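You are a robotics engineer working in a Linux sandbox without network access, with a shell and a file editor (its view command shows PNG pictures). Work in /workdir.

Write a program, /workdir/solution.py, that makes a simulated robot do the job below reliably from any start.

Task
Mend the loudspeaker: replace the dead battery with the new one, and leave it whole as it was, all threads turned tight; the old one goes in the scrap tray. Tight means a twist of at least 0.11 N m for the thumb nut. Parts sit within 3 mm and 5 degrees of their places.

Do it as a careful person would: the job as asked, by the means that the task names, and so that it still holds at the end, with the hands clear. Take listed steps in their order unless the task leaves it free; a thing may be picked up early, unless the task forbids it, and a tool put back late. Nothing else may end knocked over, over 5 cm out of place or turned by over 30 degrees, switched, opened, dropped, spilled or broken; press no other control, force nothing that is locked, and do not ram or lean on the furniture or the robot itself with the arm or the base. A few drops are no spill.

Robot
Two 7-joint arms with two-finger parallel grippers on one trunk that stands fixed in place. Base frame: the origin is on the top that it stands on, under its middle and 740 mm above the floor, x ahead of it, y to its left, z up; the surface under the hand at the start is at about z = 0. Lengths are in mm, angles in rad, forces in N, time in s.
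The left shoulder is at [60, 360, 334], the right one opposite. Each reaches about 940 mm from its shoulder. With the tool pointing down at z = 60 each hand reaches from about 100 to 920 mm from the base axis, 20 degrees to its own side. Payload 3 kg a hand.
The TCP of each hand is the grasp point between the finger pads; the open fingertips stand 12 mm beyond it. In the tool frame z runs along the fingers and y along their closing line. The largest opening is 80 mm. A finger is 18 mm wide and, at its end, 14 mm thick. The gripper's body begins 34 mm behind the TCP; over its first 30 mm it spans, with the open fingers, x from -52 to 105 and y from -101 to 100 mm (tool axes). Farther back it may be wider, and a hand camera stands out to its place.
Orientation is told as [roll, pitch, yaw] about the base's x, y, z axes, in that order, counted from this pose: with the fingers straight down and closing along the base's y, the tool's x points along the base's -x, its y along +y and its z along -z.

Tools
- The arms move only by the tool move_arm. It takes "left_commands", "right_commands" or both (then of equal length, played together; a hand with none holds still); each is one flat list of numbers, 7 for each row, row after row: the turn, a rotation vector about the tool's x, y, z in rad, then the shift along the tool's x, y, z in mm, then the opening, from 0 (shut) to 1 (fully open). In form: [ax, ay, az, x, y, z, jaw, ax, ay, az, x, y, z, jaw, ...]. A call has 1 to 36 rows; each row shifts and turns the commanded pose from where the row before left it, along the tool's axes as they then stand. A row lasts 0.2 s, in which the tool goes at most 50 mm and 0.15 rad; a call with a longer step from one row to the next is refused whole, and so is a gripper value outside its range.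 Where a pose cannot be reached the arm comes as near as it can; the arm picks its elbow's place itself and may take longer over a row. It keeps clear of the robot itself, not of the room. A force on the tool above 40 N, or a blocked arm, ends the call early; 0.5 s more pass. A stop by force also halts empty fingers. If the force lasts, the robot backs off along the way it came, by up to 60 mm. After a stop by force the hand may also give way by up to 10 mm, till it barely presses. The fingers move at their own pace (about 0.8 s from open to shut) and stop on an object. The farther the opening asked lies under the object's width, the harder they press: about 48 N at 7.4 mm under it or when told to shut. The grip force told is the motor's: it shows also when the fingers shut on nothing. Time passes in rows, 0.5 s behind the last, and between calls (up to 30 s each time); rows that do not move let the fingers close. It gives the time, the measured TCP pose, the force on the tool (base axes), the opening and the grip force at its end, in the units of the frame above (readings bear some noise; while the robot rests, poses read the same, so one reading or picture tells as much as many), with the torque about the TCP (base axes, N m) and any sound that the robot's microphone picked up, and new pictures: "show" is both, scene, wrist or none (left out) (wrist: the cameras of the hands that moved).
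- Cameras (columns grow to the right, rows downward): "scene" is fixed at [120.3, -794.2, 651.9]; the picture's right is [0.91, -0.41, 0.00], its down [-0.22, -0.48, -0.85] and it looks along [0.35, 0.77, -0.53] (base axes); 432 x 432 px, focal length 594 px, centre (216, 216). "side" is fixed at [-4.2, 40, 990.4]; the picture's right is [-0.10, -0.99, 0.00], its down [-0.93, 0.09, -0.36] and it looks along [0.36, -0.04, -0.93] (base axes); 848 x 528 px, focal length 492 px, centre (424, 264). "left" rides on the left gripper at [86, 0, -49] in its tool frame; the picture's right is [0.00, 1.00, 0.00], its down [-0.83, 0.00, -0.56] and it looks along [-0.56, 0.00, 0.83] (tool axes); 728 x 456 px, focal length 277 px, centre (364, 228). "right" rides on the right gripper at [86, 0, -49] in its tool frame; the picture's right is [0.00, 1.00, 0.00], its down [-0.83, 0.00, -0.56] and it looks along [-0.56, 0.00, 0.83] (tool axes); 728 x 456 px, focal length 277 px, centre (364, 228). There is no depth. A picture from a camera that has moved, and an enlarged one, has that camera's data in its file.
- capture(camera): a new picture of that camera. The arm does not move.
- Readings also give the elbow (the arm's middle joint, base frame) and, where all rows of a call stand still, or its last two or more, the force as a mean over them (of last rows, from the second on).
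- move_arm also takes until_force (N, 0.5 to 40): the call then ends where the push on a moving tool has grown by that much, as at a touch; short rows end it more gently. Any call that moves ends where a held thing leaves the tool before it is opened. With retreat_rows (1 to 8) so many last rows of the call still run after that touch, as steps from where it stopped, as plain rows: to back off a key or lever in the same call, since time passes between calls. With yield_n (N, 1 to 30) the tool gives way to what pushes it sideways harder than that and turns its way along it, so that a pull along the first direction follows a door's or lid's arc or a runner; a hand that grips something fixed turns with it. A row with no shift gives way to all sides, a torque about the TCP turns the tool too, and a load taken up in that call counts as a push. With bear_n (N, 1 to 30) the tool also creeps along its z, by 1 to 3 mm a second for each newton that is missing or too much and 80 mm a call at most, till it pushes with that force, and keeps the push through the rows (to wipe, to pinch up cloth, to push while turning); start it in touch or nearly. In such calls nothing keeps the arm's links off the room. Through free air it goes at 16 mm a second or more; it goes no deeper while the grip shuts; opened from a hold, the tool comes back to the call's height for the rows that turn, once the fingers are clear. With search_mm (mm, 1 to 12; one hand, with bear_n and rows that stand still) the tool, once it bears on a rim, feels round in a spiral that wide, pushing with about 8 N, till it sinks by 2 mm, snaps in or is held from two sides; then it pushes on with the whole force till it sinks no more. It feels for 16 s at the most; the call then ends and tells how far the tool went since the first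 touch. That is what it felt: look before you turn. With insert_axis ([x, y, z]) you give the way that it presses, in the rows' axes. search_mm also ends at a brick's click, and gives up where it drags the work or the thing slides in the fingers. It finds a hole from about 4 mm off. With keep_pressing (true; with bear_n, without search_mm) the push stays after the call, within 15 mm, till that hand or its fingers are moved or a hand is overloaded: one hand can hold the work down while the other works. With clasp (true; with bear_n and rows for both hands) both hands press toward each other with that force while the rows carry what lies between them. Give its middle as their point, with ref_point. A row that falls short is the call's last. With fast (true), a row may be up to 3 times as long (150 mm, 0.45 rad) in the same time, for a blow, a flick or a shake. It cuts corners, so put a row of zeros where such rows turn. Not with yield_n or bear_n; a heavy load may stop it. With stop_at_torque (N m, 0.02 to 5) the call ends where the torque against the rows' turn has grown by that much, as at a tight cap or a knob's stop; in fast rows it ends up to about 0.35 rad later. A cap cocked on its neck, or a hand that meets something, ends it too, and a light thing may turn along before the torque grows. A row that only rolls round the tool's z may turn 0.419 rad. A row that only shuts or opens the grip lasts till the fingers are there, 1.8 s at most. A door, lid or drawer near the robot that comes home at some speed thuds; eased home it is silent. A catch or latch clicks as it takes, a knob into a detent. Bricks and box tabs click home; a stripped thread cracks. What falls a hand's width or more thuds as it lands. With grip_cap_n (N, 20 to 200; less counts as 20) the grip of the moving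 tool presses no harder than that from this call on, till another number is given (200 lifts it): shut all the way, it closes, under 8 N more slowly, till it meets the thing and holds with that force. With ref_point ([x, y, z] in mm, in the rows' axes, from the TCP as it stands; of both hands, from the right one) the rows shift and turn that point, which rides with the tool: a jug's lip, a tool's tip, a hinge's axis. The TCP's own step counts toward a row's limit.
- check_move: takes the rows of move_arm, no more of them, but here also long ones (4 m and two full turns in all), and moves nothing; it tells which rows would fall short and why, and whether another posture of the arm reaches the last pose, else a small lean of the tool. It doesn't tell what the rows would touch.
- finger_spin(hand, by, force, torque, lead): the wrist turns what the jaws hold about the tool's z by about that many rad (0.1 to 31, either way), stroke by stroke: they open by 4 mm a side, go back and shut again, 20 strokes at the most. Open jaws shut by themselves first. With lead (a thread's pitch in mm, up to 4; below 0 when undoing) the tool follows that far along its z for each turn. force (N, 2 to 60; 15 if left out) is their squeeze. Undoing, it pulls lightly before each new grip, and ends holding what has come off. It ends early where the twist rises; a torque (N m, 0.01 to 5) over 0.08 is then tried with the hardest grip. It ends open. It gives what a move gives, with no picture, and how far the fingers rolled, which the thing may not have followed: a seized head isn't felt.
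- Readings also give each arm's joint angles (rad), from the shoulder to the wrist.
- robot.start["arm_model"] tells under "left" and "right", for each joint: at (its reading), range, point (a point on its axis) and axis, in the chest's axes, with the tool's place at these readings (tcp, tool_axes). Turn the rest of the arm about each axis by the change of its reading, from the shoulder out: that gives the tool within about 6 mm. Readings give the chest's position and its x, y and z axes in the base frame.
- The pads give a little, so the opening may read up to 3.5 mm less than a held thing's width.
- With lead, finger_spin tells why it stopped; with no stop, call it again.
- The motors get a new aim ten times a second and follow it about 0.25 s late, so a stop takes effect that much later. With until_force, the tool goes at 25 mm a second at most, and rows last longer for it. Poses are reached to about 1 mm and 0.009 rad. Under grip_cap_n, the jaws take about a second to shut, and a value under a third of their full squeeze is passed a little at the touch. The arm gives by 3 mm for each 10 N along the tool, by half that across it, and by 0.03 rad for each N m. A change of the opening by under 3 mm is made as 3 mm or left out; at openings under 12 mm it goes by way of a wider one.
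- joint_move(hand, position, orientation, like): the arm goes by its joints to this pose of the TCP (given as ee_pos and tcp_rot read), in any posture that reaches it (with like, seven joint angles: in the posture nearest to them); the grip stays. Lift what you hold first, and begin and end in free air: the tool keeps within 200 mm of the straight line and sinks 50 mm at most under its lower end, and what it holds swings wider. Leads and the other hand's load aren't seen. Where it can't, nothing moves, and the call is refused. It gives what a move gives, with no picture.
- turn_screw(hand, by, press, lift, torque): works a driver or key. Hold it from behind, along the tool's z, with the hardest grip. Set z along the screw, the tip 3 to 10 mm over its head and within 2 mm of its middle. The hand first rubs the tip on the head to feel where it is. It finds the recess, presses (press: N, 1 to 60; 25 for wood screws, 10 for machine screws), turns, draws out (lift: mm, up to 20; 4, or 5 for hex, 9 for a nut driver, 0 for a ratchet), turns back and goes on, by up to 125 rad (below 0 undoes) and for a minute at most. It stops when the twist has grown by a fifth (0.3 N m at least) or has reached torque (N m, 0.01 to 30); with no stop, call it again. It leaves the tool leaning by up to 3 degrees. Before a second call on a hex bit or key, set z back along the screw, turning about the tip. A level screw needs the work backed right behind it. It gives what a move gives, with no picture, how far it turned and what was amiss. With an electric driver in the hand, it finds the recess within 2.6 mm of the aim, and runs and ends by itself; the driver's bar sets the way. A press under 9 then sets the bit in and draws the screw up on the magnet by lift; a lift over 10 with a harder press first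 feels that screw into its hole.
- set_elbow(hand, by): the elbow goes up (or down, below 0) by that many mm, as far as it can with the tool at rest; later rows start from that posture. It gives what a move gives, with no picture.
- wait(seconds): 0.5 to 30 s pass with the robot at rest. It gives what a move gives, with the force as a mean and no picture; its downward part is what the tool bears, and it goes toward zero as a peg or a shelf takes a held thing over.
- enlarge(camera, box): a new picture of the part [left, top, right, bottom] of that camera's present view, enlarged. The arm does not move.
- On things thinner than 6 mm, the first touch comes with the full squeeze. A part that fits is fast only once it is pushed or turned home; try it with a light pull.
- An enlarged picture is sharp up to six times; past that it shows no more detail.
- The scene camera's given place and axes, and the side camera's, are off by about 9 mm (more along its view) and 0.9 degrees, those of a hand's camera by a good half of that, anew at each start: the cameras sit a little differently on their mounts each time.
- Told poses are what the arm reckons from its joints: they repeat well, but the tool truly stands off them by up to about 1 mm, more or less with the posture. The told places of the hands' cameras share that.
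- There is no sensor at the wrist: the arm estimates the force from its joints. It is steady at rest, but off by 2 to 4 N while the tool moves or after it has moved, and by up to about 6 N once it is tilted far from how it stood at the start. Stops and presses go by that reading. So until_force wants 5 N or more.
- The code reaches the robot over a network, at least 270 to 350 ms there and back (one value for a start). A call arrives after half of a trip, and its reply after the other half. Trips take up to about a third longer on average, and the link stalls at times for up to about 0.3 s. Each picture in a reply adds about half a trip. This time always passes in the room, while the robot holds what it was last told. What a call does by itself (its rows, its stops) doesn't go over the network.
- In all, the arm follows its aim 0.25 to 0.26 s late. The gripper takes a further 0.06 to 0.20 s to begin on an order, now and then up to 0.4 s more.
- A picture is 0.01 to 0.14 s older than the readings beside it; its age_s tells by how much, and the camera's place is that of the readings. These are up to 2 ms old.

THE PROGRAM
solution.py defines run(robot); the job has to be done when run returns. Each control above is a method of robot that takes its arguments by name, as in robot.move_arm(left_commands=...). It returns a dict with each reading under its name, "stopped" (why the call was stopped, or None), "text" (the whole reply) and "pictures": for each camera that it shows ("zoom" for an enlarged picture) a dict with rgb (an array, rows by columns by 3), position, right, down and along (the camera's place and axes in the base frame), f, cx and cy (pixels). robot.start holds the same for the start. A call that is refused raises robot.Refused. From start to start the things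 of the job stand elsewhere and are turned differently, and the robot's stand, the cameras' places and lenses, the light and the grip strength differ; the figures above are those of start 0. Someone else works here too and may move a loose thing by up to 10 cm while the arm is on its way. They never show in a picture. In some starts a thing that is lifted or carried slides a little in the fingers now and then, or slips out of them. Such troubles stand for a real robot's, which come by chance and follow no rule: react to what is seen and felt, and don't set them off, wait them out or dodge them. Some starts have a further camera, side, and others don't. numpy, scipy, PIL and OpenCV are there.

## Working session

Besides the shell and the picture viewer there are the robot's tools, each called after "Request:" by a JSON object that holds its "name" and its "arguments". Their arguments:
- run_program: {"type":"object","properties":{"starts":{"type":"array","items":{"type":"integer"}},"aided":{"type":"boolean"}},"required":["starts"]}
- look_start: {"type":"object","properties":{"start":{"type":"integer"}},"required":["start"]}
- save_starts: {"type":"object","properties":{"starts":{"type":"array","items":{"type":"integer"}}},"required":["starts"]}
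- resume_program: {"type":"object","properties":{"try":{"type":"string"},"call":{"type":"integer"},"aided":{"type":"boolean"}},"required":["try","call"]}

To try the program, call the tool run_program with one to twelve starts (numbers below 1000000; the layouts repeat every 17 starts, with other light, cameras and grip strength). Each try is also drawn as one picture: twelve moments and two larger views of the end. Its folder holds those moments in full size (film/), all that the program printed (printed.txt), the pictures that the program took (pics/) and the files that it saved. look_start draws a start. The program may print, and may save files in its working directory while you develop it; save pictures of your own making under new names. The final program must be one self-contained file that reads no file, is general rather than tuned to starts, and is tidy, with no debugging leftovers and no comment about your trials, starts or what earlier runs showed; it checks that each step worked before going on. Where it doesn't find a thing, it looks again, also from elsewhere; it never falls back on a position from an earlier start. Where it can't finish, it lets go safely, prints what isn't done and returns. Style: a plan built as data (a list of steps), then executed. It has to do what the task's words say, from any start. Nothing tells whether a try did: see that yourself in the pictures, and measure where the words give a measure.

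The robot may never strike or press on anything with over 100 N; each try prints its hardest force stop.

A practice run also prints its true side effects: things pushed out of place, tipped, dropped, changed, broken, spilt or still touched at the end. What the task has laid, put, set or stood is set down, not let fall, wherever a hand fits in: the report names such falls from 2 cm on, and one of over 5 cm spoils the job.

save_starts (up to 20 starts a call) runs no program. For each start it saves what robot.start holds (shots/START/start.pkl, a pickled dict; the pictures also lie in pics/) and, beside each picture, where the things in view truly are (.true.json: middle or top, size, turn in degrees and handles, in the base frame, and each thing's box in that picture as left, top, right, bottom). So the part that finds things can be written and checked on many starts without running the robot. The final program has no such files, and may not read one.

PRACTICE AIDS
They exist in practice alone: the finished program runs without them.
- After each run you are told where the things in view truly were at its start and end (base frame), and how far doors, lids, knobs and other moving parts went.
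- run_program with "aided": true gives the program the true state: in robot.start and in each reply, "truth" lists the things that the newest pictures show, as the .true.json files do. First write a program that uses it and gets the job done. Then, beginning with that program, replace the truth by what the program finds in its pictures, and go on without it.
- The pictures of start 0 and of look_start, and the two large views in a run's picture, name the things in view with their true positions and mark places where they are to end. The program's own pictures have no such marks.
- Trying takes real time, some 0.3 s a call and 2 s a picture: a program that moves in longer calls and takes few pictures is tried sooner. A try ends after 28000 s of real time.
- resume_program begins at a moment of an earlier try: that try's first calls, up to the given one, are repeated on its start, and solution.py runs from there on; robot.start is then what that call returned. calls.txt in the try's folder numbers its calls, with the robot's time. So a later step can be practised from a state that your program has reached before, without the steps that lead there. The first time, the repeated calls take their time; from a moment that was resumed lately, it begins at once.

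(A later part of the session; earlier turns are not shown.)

```bash
cd /workdir; cat runs/0[2-5]*/out.txt | grep -o "heard: [a-z ,]*" | sort | uniq -c | sort -rn | head -20; grep "tighten>stroke" runs/044_start80/out.txt | tail -8 | cut -c1-170; ls runs/055_start90 runs/055_start90/pics | head -20
```

```text
     72 heard: pop
     30 heard: snap
      8 heard: thud
      2 heard: thud stopped in row 
#221 t872 _run>screw_on>tighten>stroke (317.7 238.7 63.5 | -116.4 t0.3) d[-0.3, -0.4, 1.3] F[-1.5, 1.0, -1.4] Tz-0.02 w26.4 q0.6
#222 t876 _run>screw_on>tighten>stroke (318.0 238.6 63.1 | -20.2 t0.1) d[0.0, -0.5, 1.5] F[-0.7, 0.5, 0.1] Tz-0.04 w16.4 q-0.3
#223 t879 _run>screw_on>tighten>stroke (318.3 239.3 62.7 | -124.8 t0.2) d[0.3, 0.2, 1.1] F[-0.3, -1.2, -1.4] Tz-0.02 w27.6 q0.6
#224 t883 _run>screw_on>tighten>stroke (317.6 238.7 61.9 | -11.6 t0.2) d[-0.4, -0.4, 0.8] F[-0.6, -0.6, -0.6] Tz0.03 w16.8 q-0.2
#225 t886 _run>screw_on>tighten>stroke (317.4 239.2 62.2 | -173.5 t0.1) d[-0.6, 0.1, 1.1] F[-0.1, 0.9, -0.7] Tz-0.03 w26.4 q0.4
#226 t894 _run>screw_on>tighten>stroke (317.7 238.9 61.7 | 75.5 t0.1) d[-0.3, -0.2, 0.7] F[-1.5, 0.6, 0.0] Tz-0.15 w16.4 q0.0 stopped in row 28: TWIST
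#227 t896 _run>screw_on>tighten>stroke (318.3 238.6 60.9 | -173.3 t0.2) d[0.3, -0.5, -0.1] F[0.1, 1.5, -0.8] Tz0.07 w27.2 q0.4
#228 t899 _run>screw_on>tighten>stroke (318.7 238.4 61.2 | 174.4 t0.2) d[0.7, -0.7, 0.2] F[-1.1, 0.0, 0.4] Tz0.04 w16.4 q0.4 stopped in row 5: TWIST
runs/055_start90:
calls.txt
film
film.png
pics
printed.txt
solution.py

runs/055_start90/pics:
000_left.json
000_left.png
000_right.json
000_right.png
000_scene.json
000_scene.png
000_side.json
000_side.png
005_right.json
005_right.png
006_right.json
```

View /workdir/runs/055_start90/film.png

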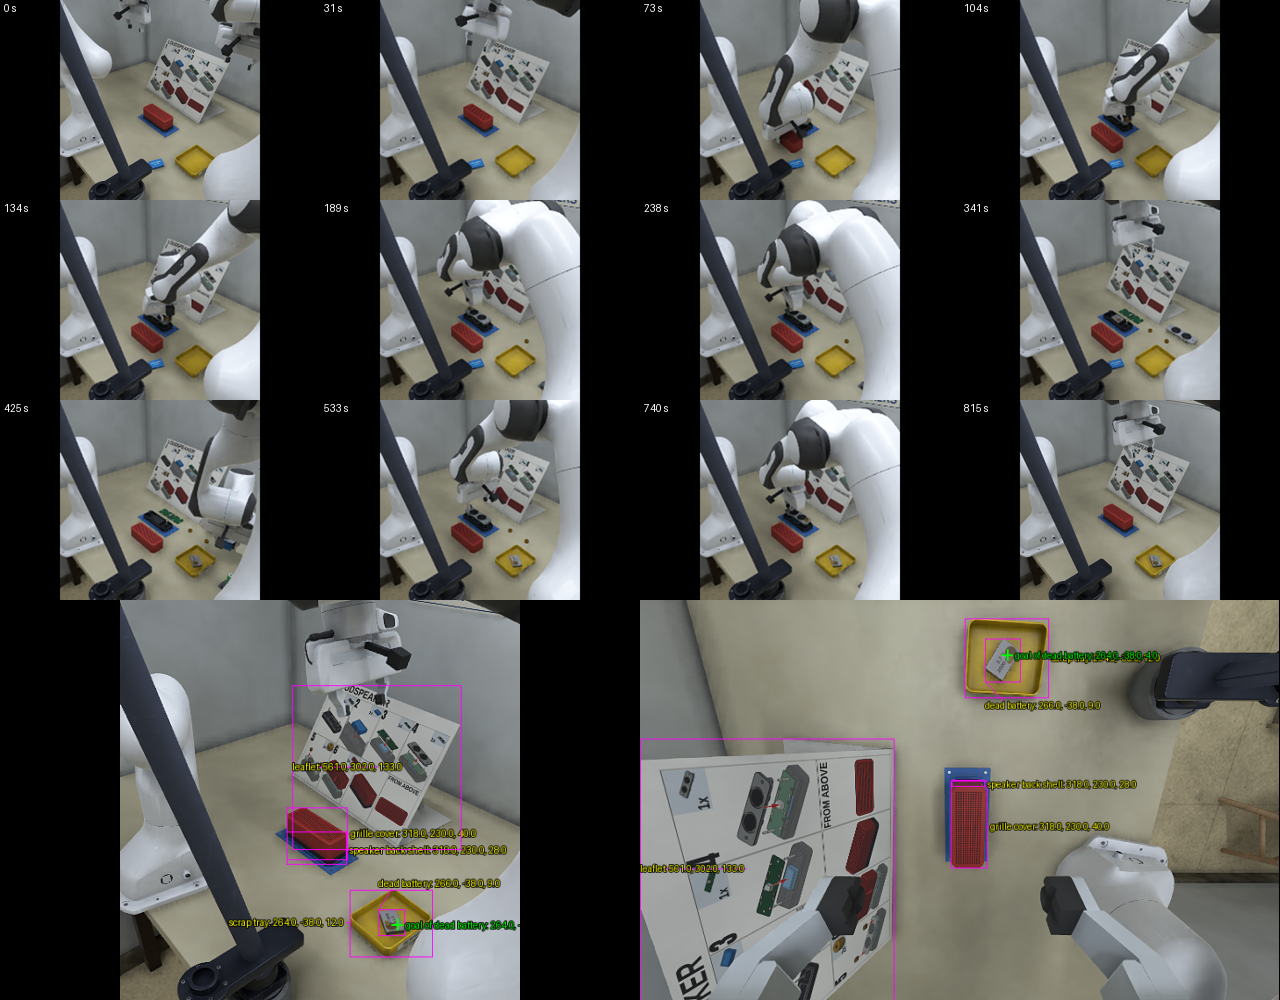

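```bash
cd /workdir; ls; wc -l solution.py src/*.py; diff -r src src_054 && echo same
```

```text
build.sh
dev
ed.py
lg.sh
lst.py
mk.sh
nl.sh
pics
runs
shots
solution.py
src
src_025
src_038
src_039
src_054
start0
v
  1510 solution.py
   120 src/a_geom.py
   142 src/b_fit.py
    86 src/c_parts.py
   229 src/d_find.py
   138 src/e_arm.py
   482 src/f_hand.py
   313 src/g_job.py
    59 src/z_debug.py
  3079 total
same
```

```bash
cd /workdir; sed -n 1,520p solution.py
```

```text
"""Replace the loudspeaker's dead battery with the right arm and its hand camera."""
import contextlib
import itertools
import math
from collections import namedtuple

import cv2
import numpy as np
from scipy import ndimage
from scipy.optimize import least_squares
from scipy.spatial.transform import Rotation

QUARTER = math.pi / 2
FINGERS_DOWN = np.diag([-1.0, 1.0, -1.0, 1.0])


class Setback(Exception):
    """A step did not work this time."""


# ---------------------------------------------------------------- poses (4 x 4, mm)

def frame(rotation, position):
    result = np.eye(4)
    result[:3, :3], result[:3, 3] = rotation, position
    return result


def nudge(step):
    """The pose that shifts by step[:3] and turns by the rotation vector step[3:]."""
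    return frame(cv2.Rodrigues(np.array(step[3:6], float))[0], step[:3])


def step_of(pose):
    """The opposite of nudge."""
    return np.r_[pose[:3, 3], Rotation.from_matrix(pose[:3, :3]).as_rotvec()]


def size_of(change):
    """A measure in mm for a change of pose; a turn counts as seen 25 mm from its axis."""
    return float(np.linalg.norm(step_of(change) * [1, 1, 1, 25, 25, 25]))


def flat(x=0.0, y=0.0, z=0.0, yaw=0.0):
    return nudge([x, y, z, 0, 0, yaw])


def hand_pose(x, y, z, yaw, pitch=0.0):
    """Fingers down; a positive pitch lifts the camera's side."""
    return flat(x, y, z, yaw) @ nudge([0, 0, 0, 0, pitch, 0]) @ FINGERS_DOWN


def inverse(pose):
    return frame(pose[:3, :3].T, -pose[:3, :3].T @ pose[:3, 3])


def carry(pose, points):
    return points @ pose[:3, :3].T + pose[:3, 3]


def raised(pose, height):
    return flat(z=height) @ pose


def wrap(angle, period=2 * math.pi):
    return (angle + period / 2) % period - period / 2


def yaw_of(pose):
    return math.atan2(pose[1, 0] - pose[0, 1], pose[0, 0] + pose[1, 1])


def tilt_of(pose):
    return math.acos(np.clip(pose[2, 2], -1, 1))


def levelled(pose, z):
    return flat(pose[0, 3], pose[1, 3], z, math.atan2(pose[1, 0], pose[0, 0]))


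def lies_flat(pose):
    """Whether a part lies upright on the table."""
    return tilt_of(pose) < .01 and abs(pose[2, 3]) < .2


def rolled(quarters):
    """So many quarter turns about the x axis."""
    return nudge([0, 0, 0, quarters * QUARTER, 0, 0])


def side_of(pose):
    """By how many quarter turns a part is rolled over."""
    return round(math.atan2(pose[2, 1], pose[2, 2]) / QUARTER) % 4


def apart(one, other):
    """The level distance between two poses."""
    return float(np.linalg.norm(one[:2, 3] - other[:2, 3]))


def outline(length, width, radius, z, x=0.0):
    """The corner points of a level rounded rectangle, counter-clockwise."""
    points = []
    for corner, (sx, sy) in enumerate([(1, 1), (-1, 1), (-1, -1), (1, -1)]):
        for angle in np.linspace(0, QUARTER, 9) + corner * QUARTER:
            points.append([x + sx * (length / 2 - radius) + radius * math.cos(angle),
                           sy * (width / 2 - radius) + radius * math.sin(angle), z])
    return np.array(points)


def circle(diameter, z, x=0.0):
    return outline(diameter, diameter, diameter / 2, z, x)


def block(length, width, radius, low, high, bevel=0.0, foot_bevel=0.0):
    """The corner points of a rounded block whose top and bottom edges may be bevelled."""
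    layers = [(foot_bevel, low), (0, low + foot_bevel), (0, high - bevel), (bevel, high)]
    return np.vstack([outline(length - 2 * inset, width - 2 * inset, max(radius - inset, 0), z) for inset, z in layers])


# ---------------------------------------------------------------- pictures

GAMMA = 2.2

# A colour is a list of soft limits (weights of log red, green and blue; threshold; softness),
# in a picture that is scaled so that the table top is neutral.
REDNESS, GREENNESS, BLUENESS = np.array([[1, -1, 0], [-.5, 1, -.5], [0, -1, 1]])
YELLOWNESS, BRIGHTNESS = np.array([[.5, .5, -1], [1 / 3] * 3])
RED = [(REDNESS, .27, .15), (BLUENESS, -.25, .15)]
GREEN = [(-REDNESS, .17, .1), (GREENNESS, .1, .08)]
BLUE = [(BLUENESS - REDNESS, .5, .15), (BLUENESS, .15, .1)]
YELLOW = [(YELLOWNESS, .5, .3), (-REDNESS, -.55, .2)]
BRASS = [(YELLOWNESS + .15 * BRIGHTNESS, .27, .17), (-REDNESS, -.55, .2)]
BLACK = [(-BRIGHTNESS, .85, .3), (REDNESS, -.35, .2), (-REDNESS, -.35, .2)]
DARK = [(-BRIGHTNESS, 1.4, .4)]
NOT_BLUE = [(REDNESS - BLUENESS, -.7, .25)]
GREY = [(-YELLOWNESS, .13, .08), (YELLOWNESS, -.55, .15), (BRIGHTNESS, -.95, .25), (REDNESS, -.3, .15)]

# An edge is the convex outline of some points as a camera sees it, with a colour on its inner side.
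# face is 1 for an edge on a part's top, -1 for one on its underside, 0 for the part's own outline.
Edge = namedtuple("Edge", "points colour face", defaults=[0])


def likeness(scaled, colour):
    """How much each pixel has the colour, from 0 to 1."""
    logs = np.log(scaled)
    return np.clip(np.min([.5 + (logs @ weights - level) / (2 * soft) for weights, level, soft in colour], 0), 0, 1)


class View:
    """A picture of the hand camera, and the pose of the tool when it was taken."""

    def __init__(self, picture, tool, eye):
        self.tool, self.eye = tool, eye
        self.focal, self.centre = picture["f"], np.array([picture["cx"], picture["cy"]]) - .5
        light = ((picture["rgb"] + 8.0) / (eye.table_colour + 8)).astype(np.float32) ** GAMMA
        self.scaled = cv2.GaussianBlur(light, (0, 0), .6) ** (1 / GAMMA)
        self.size = np.array(self.scaled.shape[1::-1])

    @property
    def camera(self):
        return self.tool @ self.eye.mount

    def project(self, points, camera=None):
        seen = carry(inverse(self.camera if camera is None else camera), points)
        return seen[:, :2] / np.maximum(seen[:, 2:], 5) * self.focal + self.centre

    def on_level(self, pixels, z):
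        """Where the rays through these pixels meet the height z."""
        camera = self.camera
        rays = np.c_[(np.asarray(pixels, float) - self.centre) / self.focal, np.ones(len(pixels))] @ camera[:3, :3].T
        return camera[:3, 3] + rays * ((z - camera[2, 3]) / np.minimum(rays[:, 2], -.05))[:, None]

    def shows(self, pixels, border=0):
        return np.all((pixels >= border) & (pixels <= self.size - 1 - border), axis=-1)

    def sample(self, pixels):
        return cv2.remap(self.scaled, pixels.astype(np.float32), None, cv2.INTER_LINEAR,
                         borderMode=cv2.BORDER_REPLICATE)

    def silhouette(self, points, margin=0):
        mask = np.zeros(self.scaled.shape[:2], np.uint8)
        hull = cv2.convexHull(np.clip(self.project(points), -5000, 5000).round().astype(np.int32))
        cv2.fillConvexPoly(mask, hull, 1)
        if margin:
            cv2.polylines(mask, [hull], True, 1, 2 * margin)
        return mask > 0

    def trace(self, edge, pose, reach):
        """Model points along an edge, with the picture's nearest matching edge points.

        Gives the model points, the edge's normals, the pixels found, and which were found."""
        corners = self.project(carry(pose, edge.points))
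        order = cv2.convexHull(corners.astype(np.float32), returnPoints=False).ravel()
        sides = corners[np.roll(order, -1)] - corners[order]
        lengths = np.linalg.norm(sides, axis=1) + 1e-9
        ends = np.cumsum(lengths)
        along = (np.arange(count := int(np.clip(ends[-1] / 3, 24, 240))) + .5) * ends[-1] / count
        side = np.searchsorted(ends, along)
        share = ((ends[side] - along) / lengths[side])[:, None]
        points = edge.points[order[side]] * share + edge.points[np.roll(order, -1)[side]] * (1 - share)
        pixels = self.project(carry(pose, points))
        normals = (sides / lengths[:, None])[side][:, ::-1] * [1, -1]
        ray = (inverse(pose) @ self.camera)[:3, 3] - edge.points.mean(0)
        inside = self.shows(pixels, 4) & (not edge.face or edge.face * ray[2] > .3 * np.linalg.norm(ray))
        if not inside.any():
            return points[:0], normals[:0], pixels[:0], inside[:0]
        points, pixels, normals = points[inside], pixels[inside], normals[inside]

        offsets = np.arange(-reach - 4, reach + 4.1, .5)
        profile = self.sample(pixels[:, None] + normals[:, None] * offsets[:, None])
        drop = ndimage.correlate1d(likeness(profile, edge.colour), [.2] * 5 + [0] + [-.2] * 5, axis=1, mode="nearest")
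        drop[:, np.abs(offsets) > reach] = 0
        best = np.argmax(drop - .15 * np.abs(offsets) / reach, axis=1)
        rows, light = np.arange(len(best)), profile ** GAMMA
        found = drop[rows, best] > .35
        change = light[rows, np.minimum(best + 4, len(offsets) - 1)] - light[rows, np.maximum(best - 3, 0)]
        steepness = np.maximum(np.einsum("nsc,nc->ns", np.gradient(light, axis=1), change), 1e-7) ** 2
        offset = offsets[best]
        for _ in range(3):
            weight = steepness * np.exp(-.5 * ((offsets - offset[:, None]) / 1.2) ** 2)
            offset = weight @ offsets / weight.sum(1)
        return points, normals, pixels + normals * offset[:, None], found


def align(sightings, spread, reaches):
    """Finds the parameters that lay model edges on the pictures' edges.

    A sighting is (view, edges, placing); placing(parameters) gives the part's pose and the camera's mount.
    spread is how far each parameter may lie from zero. Gives the parameters and the share of the edges
    in view that agree with the pictures."""
    spread = np.array(spread, float)
    values, agreement = np.zeros(len(spread)), 0.0
    for reach in reaches:
        matches, total = [], 0
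        for view, edges, placing in sightings:
            pose, mount = placing(values)
            as_seen = view.camera @ inverse(view.tool @ mount) @ pose
            points, normals, pixels, found = map(np.concatenate, zip(*[view.trace(e, as_seen, reach) for e in edges]))
            matches.append((view, placing, points[found], normals[found], pixels[found]))
            total += len(found)

        def misses(trial):
            result = []
            for view, placing, points, normals, pixels in matches:
                pose, mount = placing(trial)
                result.append(np.sum((view.project(carry(pose, points), view.tool @ mount) - pixels) * normals, 1))
            return np.concatenate(result)

        if len(misses(values)) < 12:
            return values, 0.0
        tolerance = max(.5, reach / 6)
        for turn in range(5):
            miss = misses(values)
            slope = np.array([misses(values + d) - miss for d in np.diag(spread) * 1e-3]).T * 1e3
            weight = 1 / (1 + (miss / (tolerance * (3 if turn == 0 else 1))) ** 2) / (2 * tolerance) ** 2
            values = values - spread * np.linalg.solve(slope.T * weight @ slope + np.eye(len(spread)),
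                                                       slope.T * weight @ miss + values / spread)
        agreement = np.sum(np.abs(misses(values)) < .45 * reach) / max(total, 24)
    return values, float(agreement)


# ---------------------------------------------------------------- the parts

# pose: the hand in the part's frame. width: between the pads. side: the side that the part has to lie on.
# suits: whether the part can be fitted from this grip or, from another side, turned toward upright.
Grip = namedtuple("Grip", "pose width side suits")


class Part:
    """Its frame lies in the middle of its underside, x along its length; the speaker's lies on the table.

    seat is its place in the speaker's frame, entry the height of its underside where it first meets the speaker."""

    def __init__(self, name, size, edges, seat=None, entry=0.0, grips=()):
        self.name, self.size, self.edges, self.seat, self.entry = name, size, edges, seat, entry
        low, high = edges[0].points[:, 2].min(), edges[0].points[:, 2].max()
        self.middle, self.section = flat(z=(low + high) / 2), (size[1], high - low)
        self.thin = high - low < size[1] / 5
        shifts = [0, *np.outer([size[0] / 4, size[0] / 2 - 10], [-1, 1]).ravel()] if size[0] > size[1] else [0]
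        self.grips = [*grips, *[self.spare_grip(side, shift, pitch, flip) for side in range(4)
                                for pitch in (0, -.3, .3, .6) for flip in (0, math.pi) for shift in shifts]]

    def look_alikes(self, pose):
        """The pose, and the three others that give the same outline."""
        return [pose @ self.middle @ flat(yaw=yaw) @ rolled(roll) @ inverse(self.middle)
                for roll in (0, 2) for yaw in (0, math.pi)]

    def on_table(self, turned):
        """Its pose when it is turned like that and touches the table at the origin."""
        turn = frame(turned[:3, :3], (0, 0, 0)) @ inverse(self.middle)
        return raised(turn, -carry(turn, body_of(self.size))[:, 2].min())

    def rest(self, side):
        return self.on_table(rolled(side))

    def spare_grip(self, side, shift, pitch=0.0, flip=0.0):
        """A grip across the part as it lies on that side."""
        width, height = self.section[::-1] if side % 2 else self.section
        above = height / 2 - np.clip(height - 1.5, 4.5, 20) + 12 * math.cos(pitch) + 9 * math.sin(abs(pitch))
        pose = self.middle @ rolled(-side) @ flat(yaw=flip) @ hand_pose(shift, 0, above, 0, pitch)
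        return Grip(pose, width, side, side > 0 and pitch <= 0 and self.size[0] / 2 - shift > 36)


def grips_across(width, yaw, height, shifts=(0,), pitches=(0, .3), suits=True):
    """The ways to grip an upright part across one width: the plain ones first, then turned round and leaning."""
    return [Grip(flat(yaw=yaw + flip) @ hand_pose(shift, 0, height, 0, pitch), width, 0, suits and not (flip or pitch))
            for pitch in pitches for flip in (0, math.pi) for shift in shifts]


def body_of(size):
    return block(size[0], size[1], size[0] / 2 if size[0] == size[1] else min(size[1] / 5, 10), 0, size[2])


STUD_X, STUD_TOP, TRAY_FLOOR = 58.0, 53.0, 4.0
THREAD_LEAD, THREAD_TURN, NUT_ON_STUD = .8 / math.tau, 38.0, 51.4  # mm for each rad; rad; mm
JIG_SIZES, SPEAKER_SIZE = [(190, 84, 2), (160, 68, 8)], (150, 58, 61)
CELL = block(49.6, 33.4, 1.5, 0, 10, 1, 1)
CELL_GRIPS = (grips_across(34, math.pi, 17.3, (0, -12, 12), (0, .3, -.3, .6))
              + grips_across(50, QUARTER, 17.3, (0, -7, 7), (0, .3, -.3, .6), suits=False))
NUT_TURNS = sorted(np.arange(-5, 7) * math.pi / 6, key=abs)
NUT_GRIPS = ([Grip(hand_pose(0, 0, height, math.pi + turn, pitch), 17.5, 0, not pitch)
              for pitch, height in ((0, 14.3), (.3, 16)) for turn in NUT_TURNS]
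             + [Grip(rolled(-side) @ hand_pose(0, -4.75 * (2 - side), 0, side * QUARTER + flip, pitch) @ flat(z=-10),
                     17.5, side, not flip) for side in (1, 3) for pitch in (0, -.3) for flip in (0, math.pi)]
             + [Grip(rolled(2) @ hand_pose(0, 0, -4.75, turn, -.42) @ flat(-2.5, 0, -11.7), 17.5, 2, True)
                for turn in NUT_TURNS])
NUT_TIPPING = .82  # the hand's pitch in setting down a nut that is not upright: the camera's side of it comes up
BORES = [Edge(circle(5.8, 9.5), DARK, 1), Edge(circle(6.2, 0), DARK, -1)]
CONES = [Edge(np.vstack([circle(41, 15.6, x), circle(40, 16.6, x)]), BLACK, 1) for x in (-26, 26)]

COVER = Part("cover", (150, 58, 41), [Edge(block(149.75, 57.75, 11.8, -.3, 40.75, 1), RED)],
             flat(z=19), 56, grips_across(58, math.pi, 26))
NUTS = [Part(name, (18, 18, 9.5), [Edge(block(17.6, 17.6, 8.8, 0, 9.5, .6, .6), BRASS)] + BORES,
             flat(x, 0, 46.7), STUD_TOP, NUT_GRIPS)
        for name, x in (("right nut", STUD_X), ("left nut", -STUD_X))]
PLATE = Part("driver plate", (136, 46, 16), [Edge(block(136, 46, 8.1, 11, 15.7, .4), GREY)] + CONES,
             flat(z=30.8), STUD_TOP - 11, grips_across(46, math.pi, 21))
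BOARD = Part("board", (132, 44, 9), [Edge(block(132, 44, 4, 0, 1.6), GREEN)],
             flat(z=29), STUD_TOP, grips_across(12, QUARTER, 15))
DEAD_CELL = Part("dead battery", (50, 34, 10), [Edge(CELL, GREY), Edge(block(50, 34, 1.5, 8.7, 10, 1), GREY, 1)],
                 flat(z=18), 23, CELL_GRIPS)
NEW_CELL = Part("new battery", (50, 34, 10), [Edge(CELL, BLUE)], flat(z=18), 23, CELL_GRIPS)
SHELL = Part("shell", (150, 58, 20), [Edge(np.vstack([block(150, 58, 12, 4, 16), outline(146, 54, 10, 19)]), NOT_BLUE)],
             flat(z=3))
TRAY = Part("scrap tray", (120, 100, 24), [Edge(block(117, 97, 8, 0, 24), YELLOW)])


# ---------------------------------------------------------------- finding things

CELL_MM = 2.5
GROUND = np.stack(np.meshgrid(np.arange(0, 760, CELL_MM), np.arange(-620, 720, CELL_MM), indexing="ij"), -1)

# How far a pose may be off (three shifts, three turns): lying level or anyhow; slid or twisted between the fingers.
LEVEL_SPREAD, LOOSE_SPREAD = (6, 6, .01, 1e-4, 1e-4, .1), (15, 15, 15, .4, .4, .3)
SLIDE_SPREAD, TWIST_SPREAD = (.3, .3, 4, .005, .005, .005), (4, 1, 4, .02, .1, .02)
# How far from the model an edge is looked for, round by round (px).
NEAR, FAR, VERY_FAR = (14, 6, 3, 3), (30, 14, 6, 3, 3), (50, 30, 14, 6, 3, 3)


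class Eye:
    """What is known about the hand camera: its pose on the tool and the table's colour in its pictures."""

    def __init__(self, picture, tool):
        axes = np.c_[picture["right"], picture["down"], picture["along"]]
        self.mount = inverse(tool) @ frame(Rotation.from_matrix(axes).as_matrix(), picture["position"])
        self.table_colour = np.full(3, 128.0)

    def learn_table(self, view):
        near = GROUND[(np.abs(GROUND[..., 0] - 270) < 140) & (np.abs(GROUND[..., 1] - 50) < 280)][::7]
        pixels = view.project(np.c_[near, np.zeros(len(near))])
        shade = np.median(view.sample(pixels[view.shows(pixels)][None])[0], axis=0)
        self.table_colour = (self.table_colour + 8) * shade - 8
        view.scaled /= shade

    def calibrate(self, views, cover):
        """Corrects the mount from several views of the closed speaker; gives the cover's pose, or None."""
        def placing(values):
            return cover @ flat(values[6], values[7], 0, values[8]), self.mount @ nudge(values[:6])

        values, agreement = align([(view, COVER.edges, placing) for view in views],
                                  [10] * 3 + [.01] * 3 + [15, 15, .05], VERY_FAR)
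        if agreement < .7:
            return None
        cover, self.mount = placing(values)
        return cover


def refine(views, part, pose, spread=LEVEL_SPREAD, reaches=NEAR, axes=None):
    """The part's pose near the given one, and how well it agrees with the pictures."""
    axes = flat(*(pose @ part.middle)[:3, 3]) if axes is None else axes

    def placing(values):
        return axes @ nudge(values) @ inverse(axes) @ pose, views[0].eye.mount

    values, agreement = align([(view, part.edges, placing) for view in views], spread, reaches)
    return placing(values)[0], agreement


def bare_table(view):
    """The pixels that show the table top."""
    logs = cv2.GaussianBlur(np.log(view.scaled), (0, 0), 1.2)
    plain = ((logs @ YELLOWNESS > -.06) & (logs @ YELLOWNESS < .16)
             & (np.abs(logs @ REDNESS) < .09) & (logs @ BRIGHTNESS > -.9))
    labels, count = ndimage.label(ndimage.binary_opening(plain, iterations=2))
    areas = np.bincount(labels.ravel(), minlength=count + 1)
    areas[0] = 0
    return areas[labels] > 4000


def overhead(view, z):
    """The picture as a map of the ground grid at height z, and the cells that it covers."""
    pixels = view.project(np.c_[GROUND.reshape(-1, 2), np.full(GROUND[..., 0].size, z)]).reshape(GROUND.shape)
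    return pixels, view.shows(pixels)


def stencil(points, gap):
    """A filter that answers to a colour just inside the points' outline, and to other colours outside."""
    corners = points[:, 1::-1] / CELL_MM
    half = int(np.abs(corners).max() + gap / CELL_MM + 5)
    inside = np.zeros((2 * half + 1,) * 2, np.uint8)
    cv2.fillConvexPoly(inside, cv2.convexHull(((corners + half) * 16).round().astype(np.int32)), 1, shift=4)
    depth = (ndimage.distance_transform_edt(inside) - ndimage.distance_transform_edt(1 - inside)) * CELL_MM
    inner, outer = (depth > 0) & (depth < 11), (depth < -gap) & (depth > -gap - 7)
    return (inner / inner.sum() - outer / outer.sum()).astype(np.float32)


def candidates(view, part, rest):
    """Rough poses, with their scores, at which the part's colours show if it lies as in rest; the best first."""
    middle = (rest @ part.middle)[2, 3]
    pixels, covered = overhead(view, middle)
    patch, gap = view.sample(pixels), .3 * part.middle[2, 3] + 2
    edges = [edge for edge in part.edges if not edge.face or edge.face * rest[2, 2] > .5 and edge.colour is not DARK]
    colours = [(likeness(patch, edge.colour) * covered).astype(np.float32) for edge in edges]
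    yaws = np.arange(0, math.pi, math.pi / 18) if part.size[0] > part.size[1] or side_of(rest) % 2 else [0.0]
    poses = [flat(yaw=yaw) @ rest for yaw in yaws]
    scores = np.array([np.mean([cv2.filter2D(colour, -1, stencil(carry(pose, edge.points), gap))
                                for edge, colour in zip(edges, colours)], 0) for pose in poses])
    best = scores.max(0)
    peaks = np.argwhere((best == ndimage.maximum_filter(best, int(part.size[1] / CELL_MM))) & (best > .25))
    return [(flat(*GROUND[row, column]) @ poses[scores[:, row, column].argmax()], best[row, column])
            for row, column in sorted(peaks, key=lambda peak: -best[tuple(peak)])]


def search(view, part, z=0.0):
    """The poses at which the part shows lying flat at height z with bare table round it, the best first."""
    table, found = ndimage.binary_fill_holes(bare_table(view)), []
    for rough, score in candidates(view, part, flat(z=z))[:10]:
        pose, agreement = refine([view], part, rough, reaches=(10, 6, 5))
        body = carry(pose, body_of(part.size))
        surround = view.silhouette(body, 8) & ~view.silhouette(body, 4)
        if agreement > .5 and surround.any() and table[surround].mean() > .3:
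            found.append((agreement * score, pose))
    return [pose for _, pose in sorted(found, key=lambda entry: -entry[0])]


def triangulate(views, part, doubt, least):
    """The poses of a part that may lie anyhow and on anything, the best first.

    A pose counts by its agreement with the pictures less its doubt, which has to come to least or more."""
    def ranked(entries, floor):
        entries = [(score - doubt(pose), pose) for pose, score in entries]
        return [pose for score, pose in sorted(entries, key=lambda entry: -entry[0]) if score > floor]

    def fitted(poses):
        return [refine(views, part, pose, LOOSE_SPREAD, (30, 20, 14, 6, 4)) for pose in poses]

    rests = [raised(part.rest(side), z) for side in (0, 2 if part.thin else 1) for z in (0, 25, 50)]
    fits = fitted([pose for view in views for rest in rests for pose in ranked(candidates(view, part, rest), 0)[:3]])
    for best in ranked(fits, 0)[:part in NUTS]:
        turns = [flat()] + [flat(yaw=yaw) @ rolled(1) for yaw in np.arange(6) * math.pi / 6]
        fits += fitted([flat(*(best @ part.middle)[:3, 3]) @ turn @ inverse(part.middle) for turn in turns])
    poses = ranked(fits, least)
    return [pose for number, pose in enumerate(poses) if all(apart(pose, other) > 25 for other in poses[:number])]


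def face_of(view, part, pose):
    """The pattern on a part's top, in the part's own frame and without the shading."""
    x, y = np.meshgrid(*[np.linspace(-1, 1, int(1.5 * size)) * (size / 2 - 3) for size in part.size[:2]])
    points = carry(pose, np.c_[x.ravel(), y.ravel(), np.full(x.size, part.edges[0].points[:, 2].max())])
    face = np.log(view.sample(view.project(points).reshape(*x.shape, 2)))
    return cv2.GaussianBlur(face, (0, 0), .8) - cv2.GaussianBlur(face, (0, 0), 3)


def label_side(face):
    """Above 0 where a battery's long line of print lies on the -y side, below 0 on the other."""
    x, y = np.meshgrid(np.linspace(-1, 1, face.shape[1]), np.linspace(-1, 1, face.shape[0]))
    ink = np.sum(face ** 2, axis=2) * x ** 2 * (np.abs(y) < .85)
    return float(-np.sum(ink * np.sign(y)) / np.sum(ink))


def resemblance(views, part, pose, face):
    """How much the part's top looks like the known face; a middling value where no picture shows that top."""
    rays = [(inverse(pose @ flat(z=part.size[2])) @ view.camera)[:3, 3] for view in views]
    return max([cv2.matchTemplate(face_of(view, part, pose), face[3:-3, 3:-3], cv2.TM_CCOEFF_NORMED).max()
                for view, ray in zip(views, rays) if ray[2] > .35 * np.linalg.norm(ray)], default=.5)


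# ---------------------------------------------------------------- room to move

TALLEST, FINGERTIP = 290.0, 12.0
ROBOT_FOOTPRINTS = [(flat(), (104, 104, 60)), (flat(), (146, 62, 103)),
                    *[(flat(20, y), (240, 200, 70)) for y in (-360, 360)],
                    *[(flat(60, y), (160, 160, 400)) for y in (-360, 360)]]


def cells_of(points):
    index = np.rint((points[..., :2] - GROUND[0, 0]) / CELL_MM).astype(int)
    return np.clip(index[..., 0], 0, GROUND.shape[0] - 1), np.clip(index[..., 1], 0, GROUND.shape[1] - 1)


def stamp(heights, pose, size):
    corners = carry(pose, body_of(size))
    mask = np.zeros(heights.shape, np.uint8)
    cv2.fillConvexPoly(mask, cv2.convexHull(np.c_[cells_of(corners)[::-1]].astype(np.int32)), 1)
    np.maximum(heights, mask * corners[:, 2].max(), out=heights)


def carve(views, known):
    """The greatest height that unknown things can have on each cell, given the table that the views show."""
```

Request:
{"name": "run_program", "arguments": {"starts": [91,92,93,94,95,96,97,98,99,100,101]}}

```text
start 91: the program ran to its end; ended at 769 s after 220 calls; force stops 0; side effects: none; picture: runs/056_start91/film.png
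truly, at the start (base frame, mm): new battery middle [353.0, 155.0, 5.0], turned 175.0 degrees; grille cover middle [268.0, 130.0, 40.0], turned -90.0 degrees; scrap tray top [258.0, -97.0, 4.0], turned -104.0 degrees; leaflet middle [535.0, 141.0, 133.0], turned -93.0 degrees; power bank sleeve middle [418.0, -325.0, 41.0], turned -90.0 degrees
truly, at the end (base frame, mm): new battery middle [267.0, 130.0, 23.0], turned -91.0 degrees; grille cover middle [268.0, 130.0, 40.0], turned -90.0 degrees; dead battery middle [257.0, -96.0, 9.0], turned -104.0 degrees; scrap tray top [258.0, -97.0, 4.0], turned -104.0 degrees; speaker back shell middle [268.0, 130.0, 28.0], turned -90.0 degrees; scrap tray middle [257.0, -97.0, 12.0], turned 76.0 degrees; leaflet middle [535.0, 141.0, 133.0], turned -93.0 degrees
The loudspeaker is mended.

start 92: the program ran to its end; ended at 813 s after 222 calls; force stops 0; side effects: none; picture: runs/056_start92/film.png
truly, at the start (base frame, mm): new battery middle [355.0, 6.0, 5.0], turned 64.0 degrees; grille cover middle [268.0, 80.0, 40.0], turned -90.0 degrees; scrap tray top [324.0, -130.0, 4.0], turned -107.0 degrees; leaflet middle [514.0, 119.0, 133.0], turned -93.0 degrees; power bank sleeve middle [418.0, -375.0, 41.0], turned -90.0 degrees; scrap tray middle [324.0, -130.0, 12.0], turned 73.0 degrees; speaker back shell middle [268.0, 80.0, 28.0], turned -90.0 degrees; round cell middle [208.0, -330.0, 36.0], turned -90.0 degrees; round cell middle [208.0, -364.0, 36.0], turned -90.0 degrees
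truly, at the end (base frame, mm): new battery middle [267.0, 80.0, 23.0], turned -90.0 degrees; grille cover middle [268.0, 80.0, 40.0], turned -90.0 degrees; dead battery middle [326.0, -127.0, 9.0], turned -106.0 degrees; scrap tray top [324.0, -130.0, 4.0], turned -107.0 degrees; speaker back shell middle [268.0, 80.0, 28.0], turned -90.0 degrees; scrap tray middle [324.0, -130.0, 12.0], turned 73.0 degrees; leaflet middle [514.0, 119.0, 133.0], turned -93.0 degrees
While trying to unscrew the right nut: the right nut slipped out of the fingers.
The loudspeaker is mended.

start 93: the program ran to its end; ended at 859 s after 236 calls; force stops 0; side effects: none; picture: runs/056_start93/film.png
truly, at the start (base frame, mm): new battery middle [226.0, 200.0, 5.0], turned 66.0 degrees; grille cover middle [318.0, 30.0, 40.0], turned -90.0 degrees; scrap tray top [381.0, -281.0, 4.0], turned 93.0 degrees; power bank sleeve middle [468.0, -425.0, 41.0], turned -90.0 degrees; leaflet middle [523.0, 59.0, 133.0], turned -88.0 degrees; scrap tray middle [381.0, -281.0, 12.0], turned -87.0 degrees; upper cell spacer middle [403.0, -490.0, 12.0], turned -90.0 degrees; round cell middle [258.0, -380.0, 36.0], turned -90.0 degrees; lower cell spacer middle [338.0, -490.0, 7.0], turned -90.0 degrees; round cell middle [258.0, -414.0, 36.0], turned -90.0 degrees; round cell middle [258.0, -448.0, 36.0], turned -90.0 degrees; speaker back shell middle [318.0, 30.0, 28.0], turned -90.0 degrees; round cell middle [258.0, -482.0, 36.0], turned -90.0 degrees; leaflet middle [637.0, -690.0, 133.0], turned -90.0 degrees
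truly, at the end (base frame, mm): new battery middle [318.0, 30.0, 23.0], turned -91.0 degrees; grille cover middle [318.0, 30.0, 40.0], turned -90.0 degrees; dead battery middle [383.0, -283.0, 9.0], turned -87.0 degrees; scrap tray top [381.0, -281.0, 4.0], turned 93.0 degrees; leaflet middle [523.0, 59.0, 133.0], turned -88.0 degrees; speaker back shell middle [318.0, 30.0, 28.0], turned -90.0 degrees; scrap tray middle [381.0, -281.0, 12.0], turned -87.0 degrees
While trying to unscrew the left nut: the left nut slipped out of the fingers.
While trying to put in the new battery: the new battery slipped out of the fingers.
The loudspeaker is mended.

start 94: the program ran to its end; ended at 768 s after 224 calls; force stops 0; side effects: none; picture: runs/056_start94/film.png
truly, at the start (base frame, mm): new battery middle [414.0, 163.0, 5.0], turned 44.0 degrees; grille cover middle [318.0, 130.0, 40.0], turned -90.0 degrees; scrap tray top [429.0, -93.0, 4.0], turned 168.0 degrees; leaflet middle [570.0, 249.0, 133.0], turned -87.0 degrees; scrap tray middle [429.0, -93.0, 12.0], turned -12.0 degrees; power bank sleeve middle [468.0, -325.0, 41.0], turned -90.0 degrees; speaker back shell middle [318.0, 130.0, 28.0], turned -90.0 degrees; upper cell spacer middle [403.0, -390.0, 12.0], turned -90.0 degrees
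truly, at the end (base frame, mm): new battery middle [319.0, 130.0, 23.0], turned -90.0 degrees; grille cover middle [318.0, 130.0, 40.0], turned -90.0 degrees; dead battery middle [430.0, -91.0, 9.0], turned -102.0 degrees; scrap tray top [429.0, -93.0, 4.0], turned 168.0 degrees; speaker back shell middle [318.0, 130.0, 28.0], turned -90.0 degrees; scrap tray middle [429.0, -93.0, 12.0], turned -12.0 degrees; leaflet middle [570.0, 249.0, 133.0], turned -87.0 degrees
The loudspeaker is mended.

start 95: the program ran to its end; ended at 852 s after 238 calls; force stops 0; side effects: none; picture: runs/056_start95/film.png
truly, at the start (base frame, mm): new battery middle [425.0, 267.0, 5.0], turned -113.0 degrees; grille cover middle [318.0, 230.0, 40.0], turned -90.0 degrees; scrap tray top [400.0, -23.0, 4.0], turned -170.0 degrees; leaflet middle [601.0, 309.0, 133.0], turned -92.0 degrees; scrap tray middle [400.0, -23.0, 12.0], turned 10.0 degrees; speaker back shell middle [318.0, 230.0, 28.0], turned -90.0 degrees; power bank sleeve middle [468.0, -225.0, 41.0], turned -90.0 degrees
truly, at the end (base frame, mm): new battery middle [318.0, 231.0, 23.0], turned -91.0 degrees; grille cover middle [318.0, 230.0, 40.0], turned -90.0 degrees; dead battery middle [400.0, -22.0, 9.0], turned -80.0 degrees; scrap tray top [400.0, -23.0, 4.0], turned -170.0 degrees; speaker back shell middle [318.0, 230.0, 28.0], turned -90.0 degrees; scrap tray middle [400.0, -23.0, 12.0], turned 10.0 degrees; leaflet middle [601.0, 309.0, 133.0], turned -92.0 degrees
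While trying to screw the right nut tight: the fingers missed the right nut.
The loudspeaker is mended.

start 96: the program ran to its end; ended at 761 s after 220 calls; force stops 0; side effects: none; picture: runs/056_start96/film.png
truly, at the start (base frame, mm): new battery middle [398.0, 24.0, 5.0], turned -154.0 degrees; grille cover middle [318.0, 130.0, 40.0], turned -90.0 degrees; scrap tray top [297.0, -107.0, 4.0], turned 101.0 degrees; leaflet middle [571.0, 18.0, 133.0], turned -86.0 degrees; power bank sleeve middle [468.0, -325.0, 41.0], turned -90.0 degrees; scrap tray middle [297.0, -107.0, 12.0], turned -79.0 degrees; upper cell spacer middle [403.0, -390.0, 12.0], turned -90.0 degrees; round cell middle [258.0, -280.0, 36.0], turned -90.0 degrees; usb module middle [408.0, -505.0, 6.0], turned -90.0 degrees; speaker back shell middle [318.0, 130.0, 28.0], turned -90.0 degrees
truly, at the end (base frame, mm): new battery middle [317.0, 130.0, 23.0], turned -90.0 degrees; grille cover middle [318.0, 130.0, 40.0], turned -90.0 degrees; dead battery middle [299.0, -106.0, 9.0], turned -79.0 degrees; scrap tray top [297.0, -107.0, 4.0], turned 101.0 degrees; leaflet middle [571.0, 18.0, 133.0], turned -86.0 degrees; speaker back shell middle [318.0, 130.0, 28.0], turned -90.0 degrees; scrap tray middle [297.0, -107.0, 12.0], turned -79.0 degrees
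The loudspeaker is mended.

start 97: the program ran to its end; ended at 763 s after 212 calls; force stops 0; side effects: none; picture: runs/056_start97/film.png
truly, at the start (base frame, mm): new battery middle [181.0, 147.0, 5.0], turned -159.0 degrees; grille cover middle [318.0, 180.0, 40.0], turned -90.0 degrees; scrap tray top [273.0, -95.0, 4.0], turned -172.0 degrees; leaflet middle [512.0, 181.0, 133.0], turned -98.0 degrees; power bank sleeve middle [468.0, -275.0, 41.0], turned -90.0 degrees; scrap tray middle [273.0, -95.0, 12.0], turned 8.0 degrees; upper cell spacer middle [403.0, -340.0, 12.0], turned -90.0 degrees; speaker back shell middle [318.0, 180.0, 28.0], turned -90.0 degrees; round cell middle [258.0, -230.0, 36.0], turned -90.0 degrees
truly, at the end (base frame, mm): new battery middle [318.0, 180.0, 23.0], turned -91.0 degrees; grille cover middle [318.0, 180.0, 40.0], turned -91.0 degrees; dead battery middle [274.0, -96.0, 9.0], turned -52.0 degrees; scrap tray top [273.0, -95.0, 4.0], turned -172.0 degrees; leaflet middle [512.0, 181.0, 133.0], turned -98.0 degrees; speaker back shell middle [318.0, 180.0, 28.0], turned -90.0 degrees; scrap tray middle [273.0, -95.0, 12.0], turned 8.0 degrees
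The loudspeaker is mended.

start 98: the program ran to its end; ended at 745 s after 214 calls; force stops 0; side effects: none; picture: runs/056_start98/film.png
truly, at the start (base frame, mm): new battery middle [270.0, -116.0, 5.0], turned -110.0 degrees; grille cover middle [318.0, 130.0, 40.0], turned -90.0 degrees; scrap tray top [431.0, -51.0, 4.0], turned 74.0 degrees; leaflet middle [625.0, 15.0, 133.0], turned -89.0 degrees; power bank sleeve middle [468.0, -325.0, 41.0], turned -90.0 degrees; scrap tray middle [431.0, -51.0, 12.0], turned -106.0 degrees; speaker back shell middle [318.0, 130.0, 28.0], turned -90.0 degrees; upper cell spacer middle [403.0, -390.0, 12.0], turned -90.0 degrees; lower cell spacer middle [338.0, -390.0, 7.0], turned -90.0 degrees; round cell middle [258.0, -280.0, 36.0], turned -90.0 degrees; leaflet middle [637.0, -590.0, 133.0], turned -90.0 degrees; round cell middle [258.0, -314.0, 36.0], turned -90.0 degrees; round cell middle [258.0, -348.0, 36.0], turned -90.0 degrees
truly, at the end (base frame, mm): new battery middle [318.0, 131.0, 23.0], turned -90.0 degrees; grille cover middle [318.0, 130.0, 40.0], turned -90.0 degrees; dead battery middle [431.0, -49.0, 9.0], turned -166.0 degrees; scrap tray top [431.0, -51.0, 4.0], turned 74.0 degrees; speaker back shell middle [318.0, 130.0, 28.0], turned -90.0 degrees; scrap tray middle [431.0, -51.0, 12.0], turned -106.0 degrees; leaflet middle [625.0, 15.0, 133.0], turned -89.0 degrees
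The loudspeaker is mended.

start 99: the program ran to its end; ended at 1086 s after 325 calls; force stops 0; side effects: none; picture: runs/056_start99/film.png
truly, at the start (base frame, mm): new battery middle [154.0, -5.0, 5.0], turned 170.0 degrees; grille cover middle [268.0, 80.0, 40.0], turned -90.0 degrees; scrap tray top [327.0, -200.0, 4.0], turned 121.0 degrees; power bank sleeve middle [418.0, -375.0, 41.0], turned -90.0 degrees; leaflet middle [500.0, 153.0, 133.0], turned -69.0 degrees; scrap tray middle [327.0, -200.0, 12.0], turned -59.0 degrees; upper cell spacer middle [353.0, -440.0, 12.0], turned -90.0 degrees; round cell middle [208.0, -330.0, 36.0], turned -90.0 degrees; lower cell spacer middle [288.0, -440.0, 7.0], turned -90.0 degrees; round cell middle [208.0, -364.0, 36.0], turned -90.0 degrees; round cell middle [208.0, -398.0, 36.0], turned -90.0 degrees; round cell middle [208.0, -432.0, 36.0], turned -90.0 degrees; usb module middle [358.0, -555.0, 6.0], turned -90.0 degrees; round cell middle [208.0, -466.0, 36.0], turned -90.0 degrees; leaflet middle [587.0, -640.0, 133.0], turned -90.0 degrees; round cell middle [208.0, -500.0, 36.0], turned -90.0 degrees
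truly, at the end (base frame, mm): amplifier board middle [269.0, 80.0, 34.0], turned -90.0 degrees; driver plate middle [265.0, 231.0, 8.0], turned 0.0 degrees; thumb nut middle [401.0, -116.0, 5.0], turned 29.0 degrees; thumb nut middle [445.0, -191.0, 5.0], turned 28.0 degrees; grille cover middle [266.0, -69.0, 21.0], turned -180.0 degrees; dead battery middle [327.0, -199.0, 9.0], turned -89.0 degrees; scrap tray top [327.0, -200.0, 4.0], turned 121.0 degrees; leaflet middle [500.0, 153.0, 133.0], turned -69.0 degrees; speaker back shell middle [268.0, 80.0, 28.0], turned -90.0 degrees
While trying to put back the driver plate: the driver plate could not be gripped the right way.
While trying to put back the driver plate: the driver plate could not be gripped the right way.
While trying to put back the driver plate: the driver plate could not be gripped the right way.
While trying to put back the driver plate: the driver plate could not be gripped the right way.
While trying to put back the driver plate: the driver plate could not be gripped the right way.
While trying to put back the driver plate: the driver plate could not be gripped the right way.
While trying to put back the driver plate: the driver plate could not be gripped the right way.
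While trying to put back the driver plate: the driver plate could not be gripped the right way.
Not done: put back the driver plate; screw the right nut tight; screw the left nut tight; clip the cover on; check the speaker and stand back.

start 100: the program ran to its end; ended at 827 s after 233 calls; force stops 0; side effects: none; picture: runs/056_start100/film.png
truly, at the start (base frame, mm): new battery middle [242.0, 40.0, 5.0], turned -98.0 degrees; grille cover middle [318.0, 130.0, 40.0], turned -90.0 degrees; scrap tray top [217.0, -89.0, 4.0], turned 121.0 degrees; leaflet middle [536.0, 142.0, 133.0], turned -80.0 degrees; power bank sleeve middle [468.0, -325.0, 41.0], turned -90.0 degrees; speaker back shell middle [318.0, 130.0, 28.0], turned -90.0 degrees; upper cell spacer middle [403.0, -390.0, 12.0], turned -90.0 degrees
truly, at the end (base frame, mm): new battery middle [318.0, 130.0, 23.0], turned -90.0 degrees; grille cover middle [318.0, 130.0, 40.0], turned -90.0 degrees; dead battery middle [220.0, -89.0, 9.0], turned -89.0 degrees; scrap tray top [217.0, -89.0, 4.0], turned 121.0 degrees; leaflet middle [536.0, 142.0, 133.0], turned -80.0 degrees; speaker back shell middle [318.0, 130.0, 28.0], turned -90.0 degrees; scrap tray middle [217.0, -89.0, 12.0], turned -59.0 degrees
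While trying to screw the left nut tight: the fingers missed the left nut.
The loudspeaker is mended.

start 101: the program ran to its end; ended at 806 s after 227 calls; force stops 0; side effects: none; picture: runs/056_start101/film.png
truly, at the start (base frame, mm): new battery middle [398.0, 226.0, 5.0], turned 51.0 degrees; grille cover middle [268.0, 230.0, 40.0], turned -90.0 degrees; scrap tray top [275.0, -2.0, 4.0], turned -111.0 degrees; scrap tray middle [275.0, -2.0, 12.0], turned 69.0 degrees; power bank sleeve middle [418.0, -225.0, 41.0], turned -90.0 degrees; leaflet middle [549.0, 303.0, 133.0], turned -88.0 degrees; speaker back shell middle [268.0, 230.0, 28.0], turned -90.0 degrees; round cell middle [208.0, -180.0, 36.0], turned -90.0 degrees; round cell middle [208.0, -214.0, 36.0], turned -90.0 degrees; lower cell spacer middle [288.0, -290.0, 7.0], turned -90.0 degrees
truly, at the end (base frame, mm): new battery middle [268.0, 230.0, 23.0], turned -90.0 degrees; grille cover middle [268.0, 230.0, 40.0], turned -90.0 degrees; dead battery middle [277.0, -1.0, 9.0], turned -81.0 degrees; scrap tray top [275.0, -2.0, 4.0], turned -111.0 degrees; speaker back shell middle [268.0, 230.0, 28.0], turned -90.0 degrees; scrap tray middle [275.0, -2.0, 12.0], turned 69.0 degrees; leaflet middle [549.0, 303.0, 133.0], turned -88.0 degrees
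While trying to take out the board: the board slipped out of the fingers.
The loudspeaker is mended.
```

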